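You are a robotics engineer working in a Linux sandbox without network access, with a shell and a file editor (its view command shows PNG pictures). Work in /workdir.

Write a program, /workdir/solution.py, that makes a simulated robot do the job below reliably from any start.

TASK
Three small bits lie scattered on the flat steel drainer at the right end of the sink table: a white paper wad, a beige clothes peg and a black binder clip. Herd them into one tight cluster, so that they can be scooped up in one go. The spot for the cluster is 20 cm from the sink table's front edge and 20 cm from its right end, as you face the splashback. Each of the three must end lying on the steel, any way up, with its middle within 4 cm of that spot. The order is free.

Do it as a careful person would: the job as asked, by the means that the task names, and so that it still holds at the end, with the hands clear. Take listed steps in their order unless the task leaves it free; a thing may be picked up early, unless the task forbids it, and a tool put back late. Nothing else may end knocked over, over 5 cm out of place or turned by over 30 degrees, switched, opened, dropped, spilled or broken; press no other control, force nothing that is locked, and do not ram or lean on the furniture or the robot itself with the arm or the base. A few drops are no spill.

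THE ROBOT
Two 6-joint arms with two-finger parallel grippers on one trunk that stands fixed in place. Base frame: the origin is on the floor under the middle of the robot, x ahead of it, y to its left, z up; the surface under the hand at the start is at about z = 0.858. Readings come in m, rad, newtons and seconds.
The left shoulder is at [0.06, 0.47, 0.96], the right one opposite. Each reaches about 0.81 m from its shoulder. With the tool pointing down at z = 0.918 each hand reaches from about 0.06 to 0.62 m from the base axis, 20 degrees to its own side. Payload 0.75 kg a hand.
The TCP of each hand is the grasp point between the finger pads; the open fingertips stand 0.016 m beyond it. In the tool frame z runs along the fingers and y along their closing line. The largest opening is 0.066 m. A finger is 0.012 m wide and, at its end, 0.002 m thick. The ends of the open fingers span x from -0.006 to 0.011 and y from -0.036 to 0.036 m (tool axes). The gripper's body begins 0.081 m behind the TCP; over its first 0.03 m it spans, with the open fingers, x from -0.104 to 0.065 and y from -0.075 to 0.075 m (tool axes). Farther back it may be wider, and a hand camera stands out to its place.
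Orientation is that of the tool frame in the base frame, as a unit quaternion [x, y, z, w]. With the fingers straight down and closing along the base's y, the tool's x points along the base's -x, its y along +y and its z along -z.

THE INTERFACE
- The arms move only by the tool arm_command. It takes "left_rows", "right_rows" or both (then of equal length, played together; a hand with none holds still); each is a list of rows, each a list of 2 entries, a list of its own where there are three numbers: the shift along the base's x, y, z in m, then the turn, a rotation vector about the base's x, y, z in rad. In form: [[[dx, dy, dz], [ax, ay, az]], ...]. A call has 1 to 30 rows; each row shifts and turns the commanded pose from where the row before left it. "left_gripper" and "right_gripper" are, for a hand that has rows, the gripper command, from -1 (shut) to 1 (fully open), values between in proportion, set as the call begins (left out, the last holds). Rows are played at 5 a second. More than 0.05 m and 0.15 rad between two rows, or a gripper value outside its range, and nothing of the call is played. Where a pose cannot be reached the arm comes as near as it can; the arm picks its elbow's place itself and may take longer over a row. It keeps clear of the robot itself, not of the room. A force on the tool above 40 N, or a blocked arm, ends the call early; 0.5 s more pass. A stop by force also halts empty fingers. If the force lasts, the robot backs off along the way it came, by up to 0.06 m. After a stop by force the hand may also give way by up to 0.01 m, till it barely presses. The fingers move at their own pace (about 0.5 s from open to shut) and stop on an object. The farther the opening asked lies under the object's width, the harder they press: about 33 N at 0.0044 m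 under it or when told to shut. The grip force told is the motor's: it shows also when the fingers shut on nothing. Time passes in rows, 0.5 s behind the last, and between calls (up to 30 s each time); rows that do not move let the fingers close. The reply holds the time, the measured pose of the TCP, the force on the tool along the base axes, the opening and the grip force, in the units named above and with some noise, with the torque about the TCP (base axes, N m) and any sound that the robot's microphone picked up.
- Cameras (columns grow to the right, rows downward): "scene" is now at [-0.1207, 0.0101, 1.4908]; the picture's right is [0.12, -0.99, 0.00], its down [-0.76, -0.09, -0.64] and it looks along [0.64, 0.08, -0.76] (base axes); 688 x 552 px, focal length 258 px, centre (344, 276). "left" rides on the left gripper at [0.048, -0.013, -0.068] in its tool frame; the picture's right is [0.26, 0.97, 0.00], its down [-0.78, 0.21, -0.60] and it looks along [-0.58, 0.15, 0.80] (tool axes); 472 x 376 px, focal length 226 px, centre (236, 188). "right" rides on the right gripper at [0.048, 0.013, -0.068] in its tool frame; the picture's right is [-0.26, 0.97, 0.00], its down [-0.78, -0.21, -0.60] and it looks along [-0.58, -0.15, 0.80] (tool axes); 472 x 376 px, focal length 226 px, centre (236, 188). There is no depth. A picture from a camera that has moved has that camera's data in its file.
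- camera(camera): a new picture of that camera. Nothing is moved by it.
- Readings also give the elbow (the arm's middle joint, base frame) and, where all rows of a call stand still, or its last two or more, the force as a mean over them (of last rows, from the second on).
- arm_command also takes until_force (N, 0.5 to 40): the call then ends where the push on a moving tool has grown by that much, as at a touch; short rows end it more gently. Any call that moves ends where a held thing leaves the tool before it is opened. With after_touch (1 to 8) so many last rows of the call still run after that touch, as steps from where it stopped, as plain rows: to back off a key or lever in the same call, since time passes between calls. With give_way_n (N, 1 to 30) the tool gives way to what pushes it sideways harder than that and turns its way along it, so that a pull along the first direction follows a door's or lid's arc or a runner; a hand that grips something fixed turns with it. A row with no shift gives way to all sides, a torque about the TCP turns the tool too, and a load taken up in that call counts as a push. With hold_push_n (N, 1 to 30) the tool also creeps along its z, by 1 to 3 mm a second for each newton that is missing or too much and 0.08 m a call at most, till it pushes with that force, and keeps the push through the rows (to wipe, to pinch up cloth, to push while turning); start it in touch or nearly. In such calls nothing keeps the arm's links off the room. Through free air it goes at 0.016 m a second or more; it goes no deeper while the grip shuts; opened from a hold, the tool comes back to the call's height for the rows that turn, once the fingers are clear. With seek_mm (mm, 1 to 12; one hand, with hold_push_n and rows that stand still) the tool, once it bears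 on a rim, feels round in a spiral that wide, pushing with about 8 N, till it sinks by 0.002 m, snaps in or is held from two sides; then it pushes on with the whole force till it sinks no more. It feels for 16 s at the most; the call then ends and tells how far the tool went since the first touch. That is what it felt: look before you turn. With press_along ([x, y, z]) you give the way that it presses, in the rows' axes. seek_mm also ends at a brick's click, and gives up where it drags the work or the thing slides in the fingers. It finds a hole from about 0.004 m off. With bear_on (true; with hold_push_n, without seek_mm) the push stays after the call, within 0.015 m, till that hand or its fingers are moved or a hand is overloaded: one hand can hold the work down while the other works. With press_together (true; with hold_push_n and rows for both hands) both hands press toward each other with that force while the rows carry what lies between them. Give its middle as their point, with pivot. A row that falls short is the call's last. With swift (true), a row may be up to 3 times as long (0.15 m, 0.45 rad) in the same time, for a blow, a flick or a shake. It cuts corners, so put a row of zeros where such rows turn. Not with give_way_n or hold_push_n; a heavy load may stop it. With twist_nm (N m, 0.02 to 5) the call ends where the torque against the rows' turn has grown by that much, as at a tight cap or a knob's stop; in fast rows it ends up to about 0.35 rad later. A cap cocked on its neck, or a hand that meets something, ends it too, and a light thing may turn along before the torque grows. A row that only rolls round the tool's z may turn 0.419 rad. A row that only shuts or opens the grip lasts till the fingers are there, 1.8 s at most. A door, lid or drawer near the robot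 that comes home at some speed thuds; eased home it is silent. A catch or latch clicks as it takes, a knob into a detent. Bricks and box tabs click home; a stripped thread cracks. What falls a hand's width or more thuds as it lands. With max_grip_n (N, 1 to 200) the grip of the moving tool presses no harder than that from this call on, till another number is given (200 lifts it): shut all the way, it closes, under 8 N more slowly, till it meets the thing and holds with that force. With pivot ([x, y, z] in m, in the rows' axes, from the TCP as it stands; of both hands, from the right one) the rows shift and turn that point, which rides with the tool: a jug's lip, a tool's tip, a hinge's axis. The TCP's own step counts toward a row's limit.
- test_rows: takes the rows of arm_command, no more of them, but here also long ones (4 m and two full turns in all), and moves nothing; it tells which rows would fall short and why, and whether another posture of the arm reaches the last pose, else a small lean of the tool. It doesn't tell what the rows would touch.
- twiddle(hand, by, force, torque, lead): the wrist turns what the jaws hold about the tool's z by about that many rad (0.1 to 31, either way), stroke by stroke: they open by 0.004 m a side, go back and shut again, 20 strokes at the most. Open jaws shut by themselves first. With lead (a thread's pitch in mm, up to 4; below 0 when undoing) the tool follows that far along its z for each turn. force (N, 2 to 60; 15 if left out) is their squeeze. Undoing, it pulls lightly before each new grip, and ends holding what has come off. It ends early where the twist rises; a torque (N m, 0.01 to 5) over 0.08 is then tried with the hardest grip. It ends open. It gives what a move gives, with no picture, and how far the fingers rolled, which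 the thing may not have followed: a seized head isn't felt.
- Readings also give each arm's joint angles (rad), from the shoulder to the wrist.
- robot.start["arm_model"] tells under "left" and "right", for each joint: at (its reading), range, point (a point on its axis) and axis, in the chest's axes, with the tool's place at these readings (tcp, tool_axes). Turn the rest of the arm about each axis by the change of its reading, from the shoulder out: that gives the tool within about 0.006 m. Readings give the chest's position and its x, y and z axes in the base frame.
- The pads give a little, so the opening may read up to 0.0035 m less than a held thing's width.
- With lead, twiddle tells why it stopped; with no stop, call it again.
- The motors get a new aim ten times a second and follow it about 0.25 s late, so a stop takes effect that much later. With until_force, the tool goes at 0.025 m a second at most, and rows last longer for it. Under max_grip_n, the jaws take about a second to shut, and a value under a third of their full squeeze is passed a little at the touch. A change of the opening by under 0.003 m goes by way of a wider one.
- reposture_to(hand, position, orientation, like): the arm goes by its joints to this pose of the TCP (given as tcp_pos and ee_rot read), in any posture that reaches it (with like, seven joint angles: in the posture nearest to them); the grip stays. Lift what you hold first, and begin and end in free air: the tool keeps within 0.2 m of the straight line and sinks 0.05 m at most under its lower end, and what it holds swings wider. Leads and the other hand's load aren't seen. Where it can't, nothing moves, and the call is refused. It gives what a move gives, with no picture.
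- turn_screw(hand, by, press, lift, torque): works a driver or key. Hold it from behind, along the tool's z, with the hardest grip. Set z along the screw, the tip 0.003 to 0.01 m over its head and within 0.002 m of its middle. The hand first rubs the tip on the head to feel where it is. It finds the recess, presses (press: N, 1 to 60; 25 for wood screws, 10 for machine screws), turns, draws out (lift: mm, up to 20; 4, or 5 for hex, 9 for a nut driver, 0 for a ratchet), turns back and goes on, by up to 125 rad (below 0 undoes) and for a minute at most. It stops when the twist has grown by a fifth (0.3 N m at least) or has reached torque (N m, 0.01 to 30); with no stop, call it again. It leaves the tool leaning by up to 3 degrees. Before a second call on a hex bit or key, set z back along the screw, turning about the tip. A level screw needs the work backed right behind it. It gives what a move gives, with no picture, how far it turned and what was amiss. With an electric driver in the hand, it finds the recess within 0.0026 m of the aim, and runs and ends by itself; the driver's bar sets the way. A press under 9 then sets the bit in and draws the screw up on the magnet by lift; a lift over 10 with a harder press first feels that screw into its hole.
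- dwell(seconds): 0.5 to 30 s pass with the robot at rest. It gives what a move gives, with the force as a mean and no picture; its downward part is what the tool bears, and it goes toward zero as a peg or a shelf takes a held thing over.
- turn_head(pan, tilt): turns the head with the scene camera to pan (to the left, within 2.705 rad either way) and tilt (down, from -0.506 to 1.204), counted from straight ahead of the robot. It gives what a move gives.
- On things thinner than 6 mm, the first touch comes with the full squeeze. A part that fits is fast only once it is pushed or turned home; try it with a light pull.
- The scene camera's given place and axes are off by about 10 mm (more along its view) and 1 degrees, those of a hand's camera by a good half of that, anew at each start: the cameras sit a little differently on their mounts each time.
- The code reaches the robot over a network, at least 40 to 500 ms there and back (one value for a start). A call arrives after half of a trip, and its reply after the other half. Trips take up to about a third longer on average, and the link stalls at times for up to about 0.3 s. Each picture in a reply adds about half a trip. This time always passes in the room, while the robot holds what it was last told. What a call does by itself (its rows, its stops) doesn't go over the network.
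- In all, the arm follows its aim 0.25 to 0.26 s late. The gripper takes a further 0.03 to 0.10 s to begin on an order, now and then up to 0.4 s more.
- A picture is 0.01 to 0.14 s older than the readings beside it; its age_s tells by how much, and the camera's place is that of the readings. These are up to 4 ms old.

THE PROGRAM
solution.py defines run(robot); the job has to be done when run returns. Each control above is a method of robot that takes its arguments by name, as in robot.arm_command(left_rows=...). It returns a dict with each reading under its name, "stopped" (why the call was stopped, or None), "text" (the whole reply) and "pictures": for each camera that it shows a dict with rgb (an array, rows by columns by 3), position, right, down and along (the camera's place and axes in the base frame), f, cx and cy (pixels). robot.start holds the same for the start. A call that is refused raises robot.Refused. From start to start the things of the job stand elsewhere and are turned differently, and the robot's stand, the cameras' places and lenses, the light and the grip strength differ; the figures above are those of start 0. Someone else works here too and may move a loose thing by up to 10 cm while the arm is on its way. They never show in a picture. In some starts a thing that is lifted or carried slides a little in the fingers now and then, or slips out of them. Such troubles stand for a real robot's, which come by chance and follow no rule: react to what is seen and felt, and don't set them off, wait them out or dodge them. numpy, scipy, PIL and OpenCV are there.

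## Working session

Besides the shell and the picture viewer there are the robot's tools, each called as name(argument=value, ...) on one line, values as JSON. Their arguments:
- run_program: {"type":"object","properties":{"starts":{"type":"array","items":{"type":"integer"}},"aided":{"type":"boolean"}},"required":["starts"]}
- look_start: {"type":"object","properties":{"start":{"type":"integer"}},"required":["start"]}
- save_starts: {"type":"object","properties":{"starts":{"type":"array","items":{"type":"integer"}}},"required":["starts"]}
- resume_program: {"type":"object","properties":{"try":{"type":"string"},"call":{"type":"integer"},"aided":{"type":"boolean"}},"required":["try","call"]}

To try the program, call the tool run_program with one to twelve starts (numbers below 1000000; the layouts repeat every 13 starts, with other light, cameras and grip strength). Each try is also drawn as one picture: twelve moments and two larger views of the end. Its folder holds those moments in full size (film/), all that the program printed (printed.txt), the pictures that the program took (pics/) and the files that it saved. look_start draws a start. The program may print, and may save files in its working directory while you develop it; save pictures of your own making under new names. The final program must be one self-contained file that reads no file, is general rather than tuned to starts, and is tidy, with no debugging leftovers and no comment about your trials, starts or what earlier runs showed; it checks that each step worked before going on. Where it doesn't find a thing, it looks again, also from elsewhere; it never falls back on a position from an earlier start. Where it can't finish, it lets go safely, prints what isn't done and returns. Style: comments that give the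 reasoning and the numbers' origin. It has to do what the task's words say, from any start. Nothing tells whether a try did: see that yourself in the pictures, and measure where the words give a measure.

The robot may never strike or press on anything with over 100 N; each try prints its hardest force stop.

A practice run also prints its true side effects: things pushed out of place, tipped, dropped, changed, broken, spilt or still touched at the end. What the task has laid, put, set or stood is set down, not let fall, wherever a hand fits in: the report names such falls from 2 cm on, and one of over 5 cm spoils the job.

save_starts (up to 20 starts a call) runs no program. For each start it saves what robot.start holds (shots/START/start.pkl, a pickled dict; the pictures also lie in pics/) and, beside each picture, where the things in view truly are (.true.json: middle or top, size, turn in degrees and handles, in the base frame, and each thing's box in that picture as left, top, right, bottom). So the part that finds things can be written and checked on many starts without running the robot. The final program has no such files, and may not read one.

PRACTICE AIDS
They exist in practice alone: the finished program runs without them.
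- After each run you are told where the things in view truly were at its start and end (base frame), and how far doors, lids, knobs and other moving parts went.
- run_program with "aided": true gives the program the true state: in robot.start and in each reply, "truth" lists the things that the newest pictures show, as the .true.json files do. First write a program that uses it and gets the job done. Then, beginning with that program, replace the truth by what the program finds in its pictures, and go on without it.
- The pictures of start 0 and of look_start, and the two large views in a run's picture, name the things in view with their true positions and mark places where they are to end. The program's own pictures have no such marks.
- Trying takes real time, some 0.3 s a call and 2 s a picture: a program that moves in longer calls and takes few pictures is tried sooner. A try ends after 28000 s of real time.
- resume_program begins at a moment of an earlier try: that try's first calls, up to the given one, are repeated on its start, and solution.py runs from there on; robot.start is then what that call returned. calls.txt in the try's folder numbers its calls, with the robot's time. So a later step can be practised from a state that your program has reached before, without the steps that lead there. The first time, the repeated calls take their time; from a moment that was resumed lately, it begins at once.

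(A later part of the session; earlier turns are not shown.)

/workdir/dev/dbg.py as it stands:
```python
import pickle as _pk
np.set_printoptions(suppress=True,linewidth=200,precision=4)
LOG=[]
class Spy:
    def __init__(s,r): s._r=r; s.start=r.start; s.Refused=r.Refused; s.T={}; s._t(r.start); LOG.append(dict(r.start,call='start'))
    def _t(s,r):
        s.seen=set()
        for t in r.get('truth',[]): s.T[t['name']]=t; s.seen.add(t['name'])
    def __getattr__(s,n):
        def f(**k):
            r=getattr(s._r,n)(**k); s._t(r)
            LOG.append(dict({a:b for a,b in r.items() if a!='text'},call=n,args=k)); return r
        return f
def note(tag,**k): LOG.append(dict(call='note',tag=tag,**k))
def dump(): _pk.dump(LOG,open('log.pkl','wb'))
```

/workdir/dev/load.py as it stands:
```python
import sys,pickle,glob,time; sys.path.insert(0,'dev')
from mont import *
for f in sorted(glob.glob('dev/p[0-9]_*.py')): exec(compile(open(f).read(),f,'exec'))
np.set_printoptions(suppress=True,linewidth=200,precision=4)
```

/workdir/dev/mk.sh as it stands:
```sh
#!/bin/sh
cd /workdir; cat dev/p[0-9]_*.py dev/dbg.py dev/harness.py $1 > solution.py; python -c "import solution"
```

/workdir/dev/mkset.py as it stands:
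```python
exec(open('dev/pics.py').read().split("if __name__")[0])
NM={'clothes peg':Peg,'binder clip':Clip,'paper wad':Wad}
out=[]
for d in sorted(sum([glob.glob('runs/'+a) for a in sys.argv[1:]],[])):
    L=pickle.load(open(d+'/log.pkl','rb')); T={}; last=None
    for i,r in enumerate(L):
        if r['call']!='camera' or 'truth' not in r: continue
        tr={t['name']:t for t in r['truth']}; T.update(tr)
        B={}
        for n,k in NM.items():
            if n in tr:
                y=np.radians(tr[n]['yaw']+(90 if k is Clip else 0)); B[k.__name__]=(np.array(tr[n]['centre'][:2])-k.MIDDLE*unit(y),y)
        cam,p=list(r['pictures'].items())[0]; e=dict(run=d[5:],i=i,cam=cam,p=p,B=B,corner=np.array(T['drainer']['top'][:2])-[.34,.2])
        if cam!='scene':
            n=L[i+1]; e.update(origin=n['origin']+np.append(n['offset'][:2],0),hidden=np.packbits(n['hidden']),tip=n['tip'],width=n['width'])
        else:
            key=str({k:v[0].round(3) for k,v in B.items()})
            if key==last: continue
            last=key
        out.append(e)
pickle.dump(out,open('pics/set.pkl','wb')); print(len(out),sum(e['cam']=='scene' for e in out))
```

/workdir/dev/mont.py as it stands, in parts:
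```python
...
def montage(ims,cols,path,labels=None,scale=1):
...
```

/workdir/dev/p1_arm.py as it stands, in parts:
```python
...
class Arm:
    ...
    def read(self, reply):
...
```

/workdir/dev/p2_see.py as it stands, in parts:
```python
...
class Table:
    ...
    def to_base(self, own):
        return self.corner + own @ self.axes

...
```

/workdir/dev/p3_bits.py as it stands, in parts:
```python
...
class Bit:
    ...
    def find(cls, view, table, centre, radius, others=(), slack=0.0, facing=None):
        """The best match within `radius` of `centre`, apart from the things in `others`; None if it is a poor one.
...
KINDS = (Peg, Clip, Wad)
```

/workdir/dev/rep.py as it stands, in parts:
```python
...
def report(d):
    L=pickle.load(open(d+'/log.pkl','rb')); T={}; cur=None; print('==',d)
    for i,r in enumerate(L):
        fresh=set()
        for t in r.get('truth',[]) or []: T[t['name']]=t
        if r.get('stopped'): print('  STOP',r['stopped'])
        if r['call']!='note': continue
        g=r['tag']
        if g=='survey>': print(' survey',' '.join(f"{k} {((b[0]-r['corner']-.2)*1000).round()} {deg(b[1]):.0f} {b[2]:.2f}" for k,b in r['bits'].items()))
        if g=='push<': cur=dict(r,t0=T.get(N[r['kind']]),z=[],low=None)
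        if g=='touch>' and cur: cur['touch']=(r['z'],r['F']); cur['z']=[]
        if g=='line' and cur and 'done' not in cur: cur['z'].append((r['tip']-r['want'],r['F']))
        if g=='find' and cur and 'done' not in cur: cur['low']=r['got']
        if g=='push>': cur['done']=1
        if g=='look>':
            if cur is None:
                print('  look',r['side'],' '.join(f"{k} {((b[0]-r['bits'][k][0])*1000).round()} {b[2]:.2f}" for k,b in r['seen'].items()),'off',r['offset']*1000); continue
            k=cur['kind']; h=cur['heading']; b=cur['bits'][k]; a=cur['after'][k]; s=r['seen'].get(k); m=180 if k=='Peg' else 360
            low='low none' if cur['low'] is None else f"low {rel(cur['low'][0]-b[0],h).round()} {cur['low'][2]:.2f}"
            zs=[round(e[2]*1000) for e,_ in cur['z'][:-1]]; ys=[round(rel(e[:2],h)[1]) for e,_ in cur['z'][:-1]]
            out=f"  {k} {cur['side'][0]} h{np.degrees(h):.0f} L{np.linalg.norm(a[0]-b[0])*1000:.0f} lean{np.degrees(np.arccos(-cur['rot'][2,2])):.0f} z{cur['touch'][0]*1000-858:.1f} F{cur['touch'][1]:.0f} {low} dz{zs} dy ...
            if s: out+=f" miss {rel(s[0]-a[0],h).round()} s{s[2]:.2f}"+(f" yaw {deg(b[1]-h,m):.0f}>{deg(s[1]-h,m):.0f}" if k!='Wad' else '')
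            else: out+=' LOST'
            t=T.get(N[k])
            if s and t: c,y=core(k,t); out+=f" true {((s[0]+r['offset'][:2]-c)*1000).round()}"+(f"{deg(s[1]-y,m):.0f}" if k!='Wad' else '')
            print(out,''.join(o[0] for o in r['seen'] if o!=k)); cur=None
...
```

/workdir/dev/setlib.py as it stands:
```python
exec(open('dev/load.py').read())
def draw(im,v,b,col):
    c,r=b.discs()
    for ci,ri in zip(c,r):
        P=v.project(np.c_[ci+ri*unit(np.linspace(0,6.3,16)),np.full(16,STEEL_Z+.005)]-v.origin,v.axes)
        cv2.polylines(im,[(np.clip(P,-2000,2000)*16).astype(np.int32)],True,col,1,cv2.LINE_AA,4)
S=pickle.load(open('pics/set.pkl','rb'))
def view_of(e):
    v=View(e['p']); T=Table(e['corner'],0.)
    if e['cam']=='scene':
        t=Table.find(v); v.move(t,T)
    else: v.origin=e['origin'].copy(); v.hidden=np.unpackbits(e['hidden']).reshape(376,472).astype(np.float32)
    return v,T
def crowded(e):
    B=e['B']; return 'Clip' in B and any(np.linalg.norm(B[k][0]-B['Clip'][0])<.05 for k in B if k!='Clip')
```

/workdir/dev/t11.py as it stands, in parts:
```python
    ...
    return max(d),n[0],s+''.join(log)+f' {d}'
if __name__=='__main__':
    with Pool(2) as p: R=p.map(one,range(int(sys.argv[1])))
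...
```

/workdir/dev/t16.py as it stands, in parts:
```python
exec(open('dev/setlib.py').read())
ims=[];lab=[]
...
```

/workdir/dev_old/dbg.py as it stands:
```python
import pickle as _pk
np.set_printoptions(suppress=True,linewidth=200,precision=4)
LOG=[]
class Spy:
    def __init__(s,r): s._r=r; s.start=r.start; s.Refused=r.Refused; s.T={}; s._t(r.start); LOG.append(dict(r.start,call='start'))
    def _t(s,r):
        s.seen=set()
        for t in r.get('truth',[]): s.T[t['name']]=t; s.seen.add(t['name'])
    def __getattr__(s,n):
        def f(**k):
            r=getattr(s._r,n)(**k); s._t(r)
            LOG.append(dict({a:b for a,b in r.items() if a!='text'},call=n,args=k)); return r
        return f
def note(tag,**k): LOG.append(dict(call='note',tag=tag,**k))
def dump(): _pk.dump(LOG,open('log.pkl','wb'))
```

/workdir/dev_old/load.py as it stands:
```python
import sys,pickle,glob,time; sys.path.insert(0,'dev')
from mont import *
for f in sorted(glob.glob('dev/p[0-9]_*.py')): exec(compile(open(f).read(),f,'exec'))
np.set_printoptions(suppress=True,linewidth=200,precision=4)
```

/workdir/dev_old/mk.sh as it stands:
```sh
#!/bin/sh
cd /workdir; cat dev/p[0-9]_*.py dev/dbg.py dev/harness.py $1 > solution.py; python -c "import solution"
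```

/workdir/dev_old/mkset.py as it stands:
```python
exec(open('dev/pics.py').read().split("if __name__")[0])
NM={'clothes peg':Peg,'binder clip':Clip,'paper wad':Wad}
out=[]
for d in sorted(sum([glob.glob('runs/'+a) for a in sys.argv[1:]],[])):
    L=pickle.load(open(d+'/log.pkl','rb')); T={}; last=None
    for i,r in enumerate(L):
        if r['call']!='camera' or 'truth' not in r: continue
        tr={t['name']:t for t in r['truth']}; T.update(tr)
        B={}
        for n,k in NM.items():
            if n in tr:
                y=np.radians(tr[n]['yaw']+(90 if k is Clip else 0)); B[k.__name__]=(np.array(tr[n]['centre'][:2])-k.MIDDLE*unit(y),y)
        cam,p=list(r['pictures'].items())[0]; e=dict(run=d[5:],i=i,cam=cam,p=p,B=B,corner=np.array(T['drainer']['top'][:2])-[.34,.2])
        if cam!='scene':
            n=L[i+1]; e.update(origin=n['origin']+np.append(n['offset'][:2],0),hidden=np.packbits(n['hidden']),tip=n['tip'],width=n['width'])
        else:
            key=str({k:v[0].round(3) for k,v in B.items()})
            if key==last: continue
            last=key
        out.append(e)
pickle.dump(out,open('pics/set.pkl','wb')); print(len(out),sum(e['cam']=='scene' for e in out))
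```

View /workdir/pics/v.png

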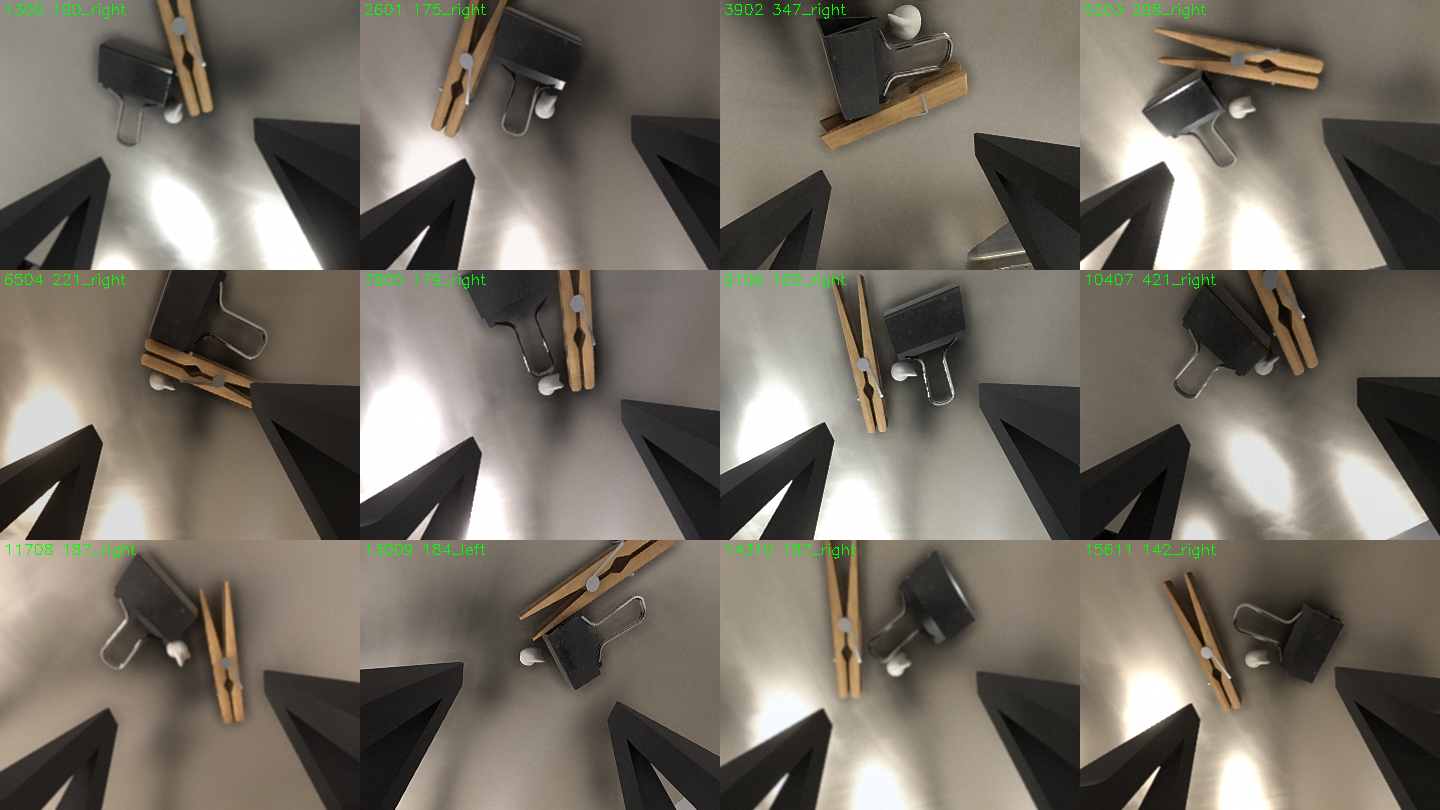

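```bash
cd /workdir; cp solution.py dev/final_v1.py; sh dev/mk.sh
```

```text
(no output)
```

run_program(starts=[10407,3902,5203], aided=true)

```text
start 10407: the program ran to its end; ended at 766 s after 331 calls; force stops 0; side effects: none; picture: runs/012_start10407/film.png
truly, at the start (base frame, m): drainer top [0.54, -0.07, 0.858], turned -90.0 degrees; clothes peg middle [0.299, 0.113, 0.863], turned 134.0 degrees; binder clip middle [0.227, 0.134, 0.866], turned -36.0 degrees; roller brush middle [0.435, 0.379, 0.712], turned to 0.0 degrees (shut 0.0, open 360.0)
truly, at the end (base frame, m): paper wad middle [0.379, -0.08, 0.862], turned -81.0 degrees; drainer top [0.54, -0.07, 0.858], turned -90.0 degrees; clothes peg middle [0.413, -0.094, 0.863], turned -134.0 degrees; binder clip middle [0.409, -0.064, 0.866], turned -73.0 degrees; roller brush middle [0.435, 0.379, 0.712], turned to 0.0 degrees (shut 0.0, open 360.0)
truly, parts that move: roller brush turns from 0 (shut) to 360 (open) degrees: 0 at the start, 0 to 0 on the way, 0 at the end
Starting afresh: the fingers landed on something
Done: the clothes peg lies 2.0 cm from the spot.
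Done: the binder clip lies 1.7 cm from the spot.
Done: the paper wad lies 2.3 cm from the spot.

start 3902: the program ran to its end; ended at 346 s after 169 calls; force stops 0; side effects: none; picture: runs/012_start3902/film.png
truly, at the start (base frame, m): paper wad middle [0.307, -0.042, 0.862], turned -108.0 degrees; drainer top [0.59, -0.02, 0.858], turned -90.0 degrees; clothes peg middle [0.516, 0.095, 0.863], turned 137.0 degrees; binder clip middle [0.271, 0.13, 0.866], turned 27.0 degrees
truly, at the end (base frame, m): drainer top [0.59, -0.02, 0.858], turned -90.0 degrees; clothes peg middle [0.477, -0.039, 0.863], turned -146.0 degrees; binder clip middle [0.46, -0.006, 0.866], turned 2.0 degrees; roller brush middle [0.485, 0.429, 0.712], turned to 0.0 degrees (shut 0.0, open 360.0)
truly, parts that move: roller brush turns from 0 (shut) to 360 (open) degrees: 0 at the start, 0 to 0 on the way, 0 at the end
Done: the clothes peg lies 2.4 cm from the spot.
Done: the binder clip lies 2.3 cm from the spot.
Done: the paper wad lies 1.7 cm from the spot.

start 5203: the program ran to its end; ended at 539 s after 267 calls; force stops 0; side effects: none; picture: runs/012_start5203/film.png
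truly, at the start (base frame, m): paper wad middle [0.257, -0.042, 0.862], turned -108.0 degrees; drainer top [0.54, -0.02, 0.858], turned -90.0 degrees; clothes peg middle [0.448, 0.125, 0.863], turned 96.0 degrees; binder clip middle [0.271, 0.134, 0.866], turned 100.0 degrees
truly, at the end (base frame, m): paper wad middle [0.399, -0.031, 0.862], turned -58.0 degrees; drainer top [0.54, -0.02, 0.858], turned -90.0 degrees; clothes peg middle [0.408, -0.046, 0.863], turned -116.0 degrees; binder clip middle [0.398, -0.006, 0.866], turned 131.0 degrees; roller brush middle [0.435, 0.429, 0.712], turned to 0.0 degrees (shut 0.0, open 360.0)
truly, parts that move: roller brush turns from 0 (shut) to 360 (open) degrees: 0 at the start, 0 to 0 on the way, 0 at the end
Done: the clothes peg lies 2.0 cm from the spot.
Done: the binder clip lies 1.9 cm from the spot.
Done: the paper wad lies 0.6 cm from the spot.
```

```bash
cd /workdir; cp dev/final_v1.py solution.py; python dev/rep.py '012_*' | sed -E 's/ dz\[[^]]*\] dy\[[^]]*\]//; s/ true .*\]-?[0-9]*//; s/ z\S+ F\S+//; s/\[ +/[/g; s/\. +/ /g; s/\.\]/]/g' | cut -c1-130
```

```text
== runs/012_start10407
 survey Peg [-99 182] 132 0.77 Clip [-180 189] -127 0.97 Wad [-142 -19] 0 0.61
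  look left Peg [4 -2] 0.58 off [0 0]
  Peg l h260 L83 lean0 low [-1 3] 0.54 miss [-2 -5] s0.57 yaw 56>-90 
  Peg l h295 L80 lean5 low [0 3] 0.59 miss [-5 -21] s0.55 yaw 55>37 
  look left Peg [-1 1] 0.64 Wad [5 -1] 0.61 off [4 -1.5]
  Peg l h40 L62 lean6 low [-1 8] 0.51 miss [-54 3] s0.47 yaw -68>-66 
  look left Peg [2 -6] 0.52 off [4 -1.5]
  Peg l h30 L73 lean5 low [-2 -1] 0.52 miss [-70 2] s0.48 yaw -60>-58 
  look left Peg [-7 1] 0.52 off [4 -1.5]
 survey Peg [-108 29] 148 0.74 Clip [-152 30] -23 0.88 Wad [-142 -19] 0 0.59Traceback (most recent call last):
  File "/workdir/dev/rep.py", line 37, in <module>
    for d in sorted(glob.glob('runs/'+a)): report(d)
                                           ~~~~~~^^^
  File "/workdir/dev/rep.py", line 29, in report
    out=f"  {k} {cur['side'][0]} h{np.degrees(h):.0f} L{np.linalg.norm(a[0]-b[0])*1000:.0f} lean{np.degrees(np.arccos(-cur['rot'][2,2])):.0f} z{cur['touch'][0]*1000-858:.1f} F{cur['touch'][1]:.0f} {low} dz{zs} dy{ys}".replace(', ',',')
                                                                                                                                                ~~~^^^^^^^^^
KeyError: 'touch'
```

```bash
cd /workdir; sed -i "s/        if g=='survey>': print/        if g=='survey>': cur=None\n        if g=='survey>': print/" dev/rep.py; python dev/pics.py 012_start10407 0 10; python - <<'E'
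import pickle
L=pickle.load(open('/workdir/runs/012_start10407/log.pkl','rb')); last=None
for i,r in enumerate(L[:330]):
    for t in r.get('truth',[]) or []:
        if t['name']=='binder clip' and t['centre']!=last: print(i,r['call'],round(r['clock'],1),t['centre'],t['yaw']); last=t['centre']
E
```

```text
43
0 start 0.0 [0.227, 0.134, 0.866] -36.0
10 arm_command 18.1 [0.274, 0.049, 0.866] -45.0
45 arm_command 50.5 [0.272, 0.033, 0.866] -66.0
47 arm_command 53.4 [0.269, 0.015, 0.866] -88.0
49 arm_command 55.4 [0.268, 0.014, 0.866] -88.0
79 arm_command 78.4 [0.268, 0.008, 0.866] -93.0
81 arm_command 81.2 [0.269, -0.014, 0.866] -91.0
83 arm_command 84.0 [0.267, -0.039, 0.866] -98.0
85 arm_command 86.8 [0.263, -0.05, 0.866] -110.0
117 arm_command 117.6 [0.262, -0.048, 0.866] -110.0
155 arm_command 147.7 [0.261, -0.045, 0.866] -109.0Traceback (most recent call last):
  File "<stdin>", line 5, in <module>
KeyError: 'clock'
```

View /workdir/pics/v.png

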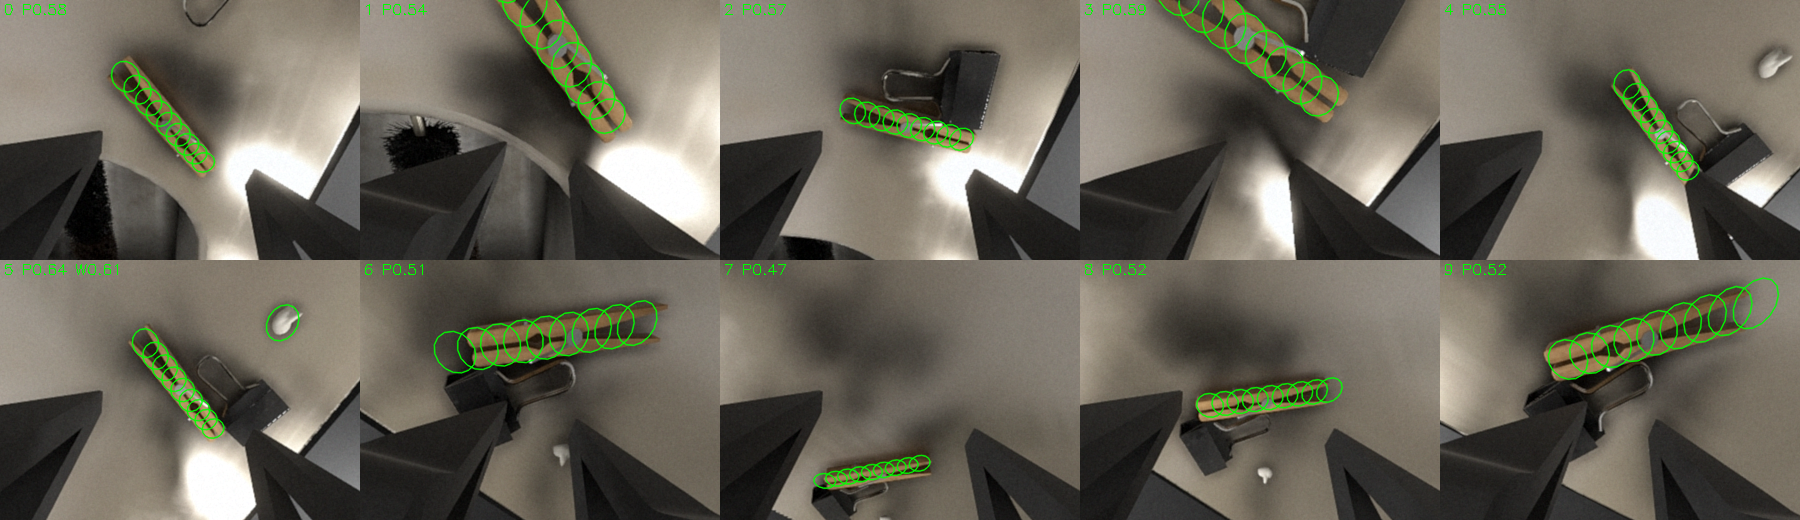

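```bash
cd /workdir; python dev/mkset.py '009_*' '010_*' '012_*'; cat > dev/t19.py <<'E'
exec(open('dev/setlib.py').read())
from multiprocessing import Pool
K={k.__name__:k for k in KINDS}
for k in KINDS: k.SURE=-9
def one(n):
    e=S[n]
    if e['cam']=='scene' or e['width']<.06: return []
    v,T=view_of(e); B={K[k]:K[k](b[0],b[1]) for k,b in e['B'].items()}; out=[]
    for k in KINDS:
        if k is Wad and k not in B and np.linalg.norm(e['tip'][:2]-T.spot)>.1 and np.linalg.norm(e['tip'][:2]-T.to_base(np.array([.057,.178])))<.13: continue
        o=[b for kk,b in B.items() if KINDS.index(kk)<KINDS.index(k)]
        f=k.find(v,T,e['tip'][:2],.07,o)
        ok=k in B and np.linalg.norm(f.xy-B[k].xy)<.02
        out.append((n,k.__name__,ok,f.score,k in B))
    return out
if __name__=='__main__':
    with Pool(2) as p: R=sum(p.map(one,range(len(S))),[])
    for k in K:
        t=[r[3] for r in R if r[1]==k and r[2]]; f=sorted([(round(float(r[3]),2),r[0],r[4]) for r in R if r[1]==k and not r[2]])[::-1]
        print(k,len(t),np.percentile(t,[1,5,25,50]).round(2),len(f),f[:10])
E
time python dev/t19.py
```

```text
735 123
Peg 238 [0.36 0.46 0.59 0.67] 140 [(0.55, 353, True), (0.38, 655, True), (0.32, 15, True), (0.29, 482, True), (0.27, 457, True), (0.26, 300, True), (0.25, 522, True), (0.25, 227, True), (0.2, 439, True), (0.19, 584, True)]
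Clip 213 [0.36 0.47 0.63 0.69] 165 [(0.56, 3, True), (0.51, 521, True), (0.48, 390, True), (0.47, 344, True), (0.45, 619, True), (0.45, 393, True), (0.44, 491, True), (0.43, 664, True), (0.43, 217, True), (0.42, 634, True)]
Wad 124 [0.42 0.56 0.74 0.85] 250 [(1.17, 152, True), (0.69, 33, True), (0.68, 382, True), (0.67, 370, True), (0.66, 388, True), (0.62, 643, True), (0.62, 148, True), (0.57, 682, True), (0.57, 35, True), (0.56, 605, True)]
real	1m19.106s
user	2m27.865s
sys	0m5.278s
```

```bash
cd /workdir; cat > dev/t20.py <<'E'
exec(open('dev/setlib.py').read())
K={k.__name__[0]:k for k in KINDS}
for k in KINDS: k.SURE=-9
ims=[];lab=[]
for a in sys.argv[1:]:
    k=K[a[0]]; e=S[int(a[1:])]; v,T=view_of(e); im=e['p']['rgb'].copy()
    B={K[n[0]]:K[n[0]](b[0],b[1]) for n,b in e['B'].items()}
    f=k.find(v,T,e['tip'][:2],.07,[b for kk,b in B.items() if KINDS.index(kk)<KINDS.index(k)]); draw(im,v,f,(0,255,0))
    ims.append(cv2.resize(im,None,fx=.7,fy=.7,interpolation=cv2.INTER_AREA)); lab.append(f"{a} {f.score:.2f}")
montage(ims,4,'pics/v.png',lab)
E
python dev/t20.py W152 W33 W382 W370 W388 W643 W148 C3 C521 C390 P353 P655
```

```text
(no output)
```

View /workdir/pics/v.png

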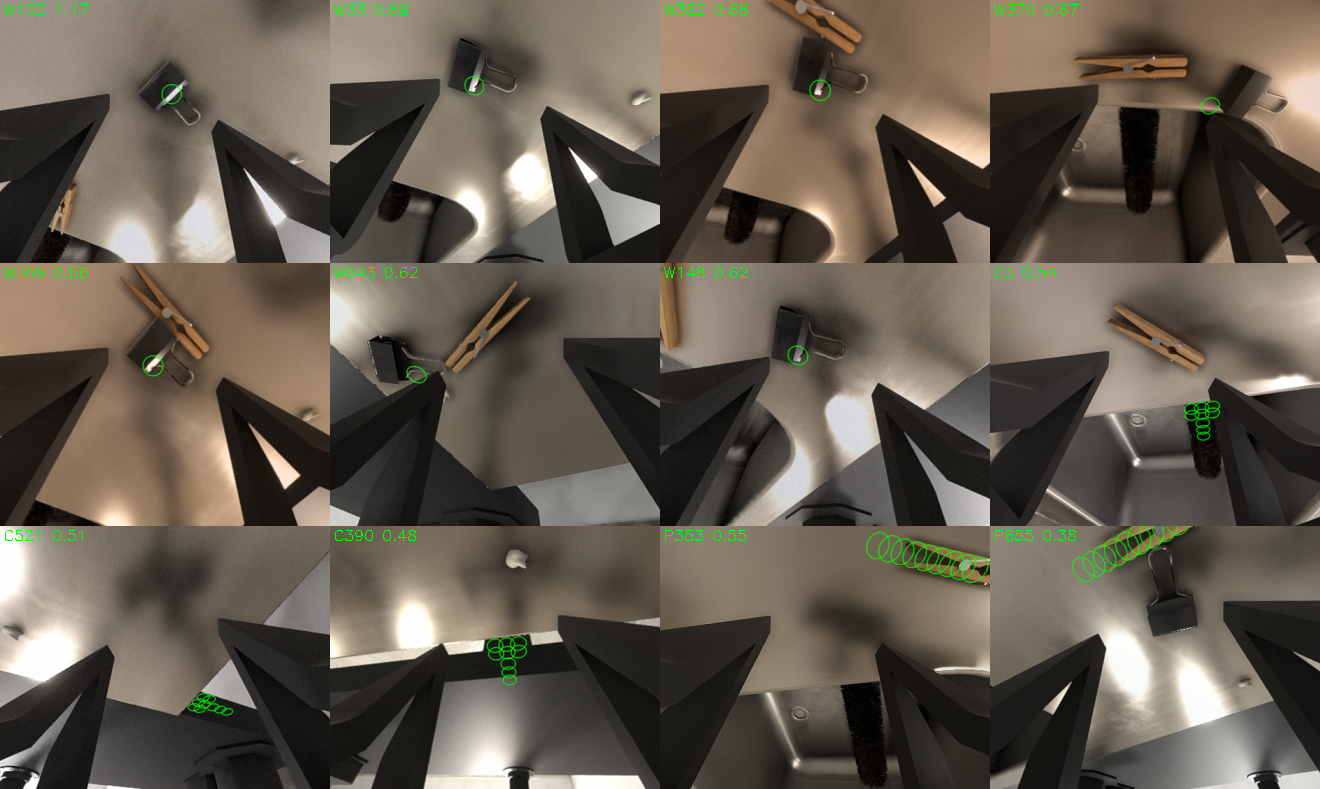

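```bash
cd /workdir && wc -l dev/p[0-9]_*.py solution.py && cmp solution.py dev/final_v1.py && cat dev/p5_job.py
```

```text
   195 dev/p1_arm.py
   190 dev/p2_see.py
   215 dev/p3_bits.py
   182 dev/p4_plan.py
   298 dev/p5_job.py
  1080 solution.py
  2160 total


class Job:
    """Positions are kept as the scene camera first saw the table; each arm has its own offset from that."""

    def __init__(self, robot):
        self.robot = robot
        self.arms = [Arm(robot, side) for side in PARKS]
        self.cameras = {arm: HandCamera(arm, robot.start["pictures"][arm.side]) for arm in self.arms}
        self.out = list(self.arms)    # arms that are not parked
        self.table = None
        self.bits = {}                # where each kind of bit is believed to lie
        self.surveyed = set()         # kinds that the last survey showed
        self.close = set()            # kinds that a hand's camera has seen where they now lie
        self.aligned = False          # whether the arms' offset has been found yet
        self.decoys = []              # glints and stains that the scene camera took for a bit

    def picture(self, camera):
        return self.robot.camera(camera=camera)["pictures"][camera]

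    def distance(self, kind):
        return np.linalg.norm(self.bits[kind].middle - self.table.spot)

    def find(self, kind, view, centre, radius, others, slack=0.0):
        """The clip's wires hardly show from afar or in glare, so their direction as last seen from close by helps."""
        facing = self.bits[Clip].yaw if kind is Clip and Clip in self.close else None
        return kind.find(view, self.table, centre, radius, others, slack, facing)

    @staticmethod
    def above(arm, xy):
        """A point at travelling height, drawn in a little so that the elbow stays bent."""
        return np.append(xy + 0.035 * unit(bearing(arm.shoulder[:2] - xy)), STEEL_Z + TRAVEL_HEIGHT)

    def rise(self, arm):
        """Straight up out of the bits, then on to travelling height."""
        if arm.tip[2] < STEEL_Z + LOOK_HEIGHT - 0.01:
            arm.line([*arm.tip[:2], STEEL_Z + LOOK_HEIGHT], arm.rot, free=False)
        if arm.tip[2] < STEEL_Z + TRAVEL_HEIGHT - 0.01:
            arm.line(self.above(arm, arm.tip[:2]), arm.rot)

    def park(self, but=None):
        for arm in [arm for arm in self.out if arm is not but]:
            self.rise(arm)
            arm.swing(PARKS[arm.side], tool_axes(0.0), width=Arm.OPEN)
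            self.out.remove(arm)

    def hover(self, arm, xy, rot, width, height=LOOK_HEIGHT):
        """Bring the fingertips over a place; a long way or a big turn is made at travelling height."""
        self.park(but=arm)
        self.out = [arm]
        goal = np.append(xy + arm.offset, STEEL_Z + height + max(0.0, corner_drop(rot, width) - 0.008))
        if abs(arm.joints_for(goal, rot) - arm.q).max() > 0.5 or arm.tip[2] > STEEL_Z + 2 * TRAVEL_HEIGHT:
            self.rise(arm)
            arm.swing(self.above(arm, goal[:2]), rot)
        arm.line(goal, rot, width=width)

    def survey(self):
        """Find the table and the bits with the scene camera, the hands out of the way, from several head poses."""
        self.park()
        found = {}
        for pan, tilt in HEAD_POSES:
            self.robot.turn_head(pan=pan, tilt=tilt)
            view = View(self.picture("scene"))
            table = Table.find(view)
            if table is None:
                continue
            self.table = self.table or table
            view.move(table, self.table)
            for kind in [kind for kind in KINDS if kind not in found]:
                others = [*found.values(), *(decoy for decoy in self.decoys if type(decoy) is kind)]
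                bit = self.find(kind, view, self.table.to_base(np.array([0.3, 0.3])), 0.3, others)    # all the drainer
                if bit:
                    found[kind] = bit
            if len(found) == len(KINDS):
                break
        for kind in self.close & set(found):
            if np.linalg.norm(found[kind].xy - self.bits[kind].xy) > 0.02:    # more than the two cameras' errors
                self.close.remove(kind)
        self.bits.update(found)
        self.surveyed = set(found)

    def forget(self, kind):
        self.close.discard(kind)
        return self.bits.pop(kind, None)

    def hand_view(self, arm):
        view = self.cameras[arm].view(self.picture(arm.side), arm.width)
        view.origin -= [*arm.offset, arm.floor]
        return view

    def look(self, arm, rot, kind, centre, radius):
        """Look down at a bit from between the open fingers; returns it and its neighbours, or nothing.

        Glare or a neighbour may hide it, so the second look is from 75 degrees farther round, towards the middle of
        the wrist's range."""
        bit = self.bits[kind]
        roll = -1.3 * np.sign(wrap(bearing(-rot[:, 0]) - bearing(bit.xy - arm.shoulder[:2])))
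        for rot in (rot, rot @ turn([0, 0, -roll])):
            self.hover(arm, bit.middle - 0.008 * unit(bearing(rot[:, 0])), rot, Arm.OPEN)
            view, seen, others = self.hand_view(arm), {}, []
            for other in [other for other in KINDS if other in self.bits]:
                known, found = self.bits[other], None
                if other is kind:
                    found = self.find(other, view, centre, radius, others, slack=0.02)
                elif np.linalg.norm(known.xy - bit.xy) < 0.06:    # in view, and it may have been shoved a little
                    found = self.find(other, view, known.xy, 0.025, others)
                others.append(found or known)
                if found:
                    seen[other] = found
            if kind in seen:
                self.close |= set(seen)
                return seen
        return {}

    def meet(self, arm, rot, kind):
        """First close look at a bit after a survey. What the two cameras disagree by is the arm's offset.

        That holds only if nobody has moved the bit meanwhile. The cameras are off by about a centimetre, so a larger
        disagreement is checked by another survey, which repeats to a few millimetres. False if plans must change."""
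        before = dict(self.bits)
        seen = self.look(arm, rot, kind, before[kind].xy, 0.045)
        misses = [bit.xy - before[other].xy for other, bit in seen.items() if other in self.surveyed]
        if not seen or any(np.linalg.norm(miss) > 0.015 for miss in misses):
            self.survey()
            if any(np.linalg.norm(self.bits[other].xy - before[other].xy) > 0.006 for other in {kind, *seen}):
                return False
            if not seen:
                self.decoys.append(self.forget(kind))
                return False
        miss = np.median(misses, axis=0) if misses else np.zeros(2)
        # The first offset is mostly the scene camera's own error, and so a good guess for the other arm too.
        for each in [arm] if self.aligned else self.arms:
            each.offset += miss
        self.aligned = True
        self.bits.update({other: other(bit.xy - miss, bit.yaw) for other, bit in seen.items()})
        return True

    def search(self, kind):
        """Look with the hands for a bit that the scene camera does not show: where it last lay, then all over."""
        def reaching(xy):
            arm = min(self.arms, key=lambda arm: np.linalg.norm(arm.shoulder[:2] - xy))
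            strain, rot = posture(arm, bearing(arm.shoulder[:2] - xy), Arm.OPEN, xy[None], TRAVEL_HEIGHT)
            return [(arm, rot)] if strain < 1 else []

        def confirmed():
            return any(self.meet(arm, rot, kind) for arm, rot in reaching(self.bits[kind].xy))

        if kind in self.bits and confirmed():
            return
        # From travelling height the hand's camera takes in well over 12 cm of the steel.
        for place in self.table.to_base(grid((0.05, 0.17, 0.29, 0.41), (0.08, 0.2, 0.32, 0.44)).reshape(-1, 2)):
            for arm, rot in reaching(place):
                self.forget(kind)
                self.hover(arm, place, rot, Arm.OPEN, TRAVEL_HEIGHT)
                bit = self.find(kind, self.hand_view(arm), place, 0.12, self.bits.values())
                if bit:
                    self.bits[kind] = bit
                    if confirmed():
                        return
        self.forget(kind)

    def touch(self, arm, xy, rot, width):
        """Feel for the steel, and return the height that the fingertips read on it; it varies with the posture.

        The arm can be as stiff as 5 N a millimetre, so it goes down in small steps till it stays behind or the force
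        grows. In free air it stays up to 3 mm behind, and friction changes the force by up to 10 N."""
        xy, drop = xy + arm.offset, corner_drop(rot, width)
        arm.line([*xy, STEEL_Z + drop + 0.017], rot, pace=0.008)
        unloaded = arm.lift
        for depth, lag in ((0.0, 0.005), (0.003, 0.004), (0.006, 0.003), (0.010, 0.003), (0.014, 0.003)):
            arm.line([*xy, STEEL_Z + drop - depth], rot, pace=0.004, free=False)
            height = arm.tip[2] - drop - STEEL_Z
            if height > 0.0105:    # more than the readings' error, and about a bit's height
                raise Blocked("the fingers landed on something")
            if height + depth > lag or arm.lift > unloaded + 12:
                arm.floor = height
                return arm.tip[2]
        raise Blocked("the fingers found no steel to land on")

    def push(self, stroke, trim):
        """Come down behind the bit, take aim from there and skim over the steel. `trim`: farther, and to the left."""
        arm, rot, kind, ahead = stroke.arm, stroke.rot, stroke.kind, unit(stroke.heading)
        self.hover(arm, stroke.feel, rot, stroke.width)
        on_steel = stroke.feel is stroke.start
        # Where the stroke starts beyond an edge, the fingertips keep higher so as not to catch on it.
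        level = self.touch(arm, stroke.feel, rot, stroke.width) + (0.0015 if on_steel else 0.0035)

        def slide(xy, **how):
            arm.line([*(xy + arm.offset), level], rot, pace=0.005, **how)

        if not on_steel:
            arm.line([*arm.tip[:2], STEEL_Z + LOOK_HEIGHT], rot, free=False)
            self.hover(arm, stroke.start, rot, stroke.width)
            slide(stroke.start)
        slide(stroke.start)
        bit = self.bits[kind]
        others = [other for other in self.bits.values() if other is not bit]
        seen = self.find(kind, self.hand_view(arm), bit.xy, 0.008, others, slack=0.02)
        aim = seen.xy - bit.xy if seen and np.linalg.norm(seen.xy - bit.xy) < 0.01 else np.zeros(2)
        aim = aim + trim[1] * left_of(ahead)
        first, end = stroke.start + aim + 0.3 * LANDING_GAP * ahead, stroke.end + aim + trim[0] * ahead
        # In legs of 3 cm at most: each corrects the height and the line by the readings of the one before.
        for xy in np.linspace(first, end, int(np.linalg.norm(end - first) / 0.03) + 2):
            slide(xy)
        slide(end - 0.007 * ahead, free=False)    # back off first, so that the rising fingers do not tip the bit
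        arm.line([*arm.tip[:2], STEEL_Z + LOOK_HEIGHT], rot, free=False)

    def targets(self, kind):
        """Side by side, the middles of peg and clip are 28 mm apart; the first goes half of that past the spot."""
        targets = dict.fromkeys(KINDS, self.table.spot)
        other = {Peg: Clip, Clip: Peg}.get(kind)
        if other in self.bits and self.distance(other) > 0.06:
            targets[kind] = self.table.spot - 0.014 * unit(bearing(self.bits[other].xy - self.table.spot))
        return targets

    def follow_up(self, stroke, before):
        """See where a stroke has left things. False if its bit is not to be seen."""
        kind = stroke.kind
        self.bits.update(stroke.after)
        # The bit may have slipped off anywhere along the stroke; if so, it gets a second look from right above.
        centre, radius = (before + self.bits[kind].xy) / 2, np.linalg.norm(self.bits[kind].xy - before) / 2 + 0.025
        for _ in range(2):
            expected = self.bits[kind]
            seen = self.look(stroke.arm, stroke.rot, kind, centre, radius)
            if not seen:
                return False
            self.bits.update(seen)
            centre, radius = seen[kind].xy, 0.025
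            if np.linalg.norm(centre - expected.xy) < 0.02:
                break
        return True

    def herd(self, kind):
        """Push one bit stroke by stroke, looking after each. False if no stroke was worth starting."""
        targets, busy = self.targets(kind), None
        trim = np.array([0.002, 0.0])    # the footprints are drawn that much too large
        for step in range(12):    # enough to cross the drainer twice
            stroke = Planner(self.table, self.arms, self.bits, kind, targets).best(busy)
            if stroke is None:
                return step > 0
            if stroke.arm is not busy:
                if busy:
                    self.survey()
                if not self.meet(stroke.arm, stroke.rot, kind):
                    break
                busy = stroke.arm
                continue
            before = self.bits[kind].xy
            self.push(stroke, trim)
            if not self.follow_up(stroke, before):
                break
            ahead = unit(stroke.heading)
            moved, missed = self.bits[kind].xy - before, self.bits[kind].xy - stroke.after[kind].xy
            if np.linalg.norm(moved) < 0.003:    # the fingers fell short of it
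                trim[0] = min(trim[0] + 0.005, 0.018)
            else:
                trim[0] = 0.002
                if missed @ ahead < -0.025:      # it slipped off the fingers, so they go more to that side
                    trim[1] = np.clip(trim[1] + 0.002 * np.sign(missed @ left_of(ahead)), -0.004, 0.004)
        return True

    def take_stock(self):
        """Survey, and let a hand look at any bit that does not show, or that seems done without a close look."""
        self.survey()
        for kind in KINDS if self.table else ():
            if kind not in self.surveyed or (kind not in self.close and self.distance(kind) <= NEAR_ENOUGH):
                self.search(kind)

    def work(self):
        """Take stock and herd a stray bit, till none is left. The wad comes last: it fits into any gap."""
        for _ in range(15):    # three rounds would do if nothing went amiss
            try:
                self.take_stock()
                strays = [kind for kind in self.bits if self.distance(kind) > NEAR_ENOUGH]
                strays.sort(key=lambda kind: (kind is Wad, self.distance(kind)))
                if not any(self.herd(kind) for kind in strays):
                    return
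            except Blocked as trouble:
                print("Starting afresh:", trouble)
        self.take_stock()

    def report(self):
        for kind in KINDS:
            if kind not in self.bits:
                print(f"Not done: the {kind.name if self.table else 'table'} cannot be found.")
            else:
                verdict = "Done" if self.distance(kind) <= ALLOWED else "Not done"
                print(f"{verdict}: the {kind.name} lies {self.distance(kind) * 100:.1f} cm from the spot.")


def run(robot):
    job = Job(robot)
    for step in (job.work, job.park):    # the hands are taken clear whatever became of the work
        try:
            step()
        except (Blocked, robot.Refused) as trouble:
            print("Stopped early:", trouble)
    job.report()
```

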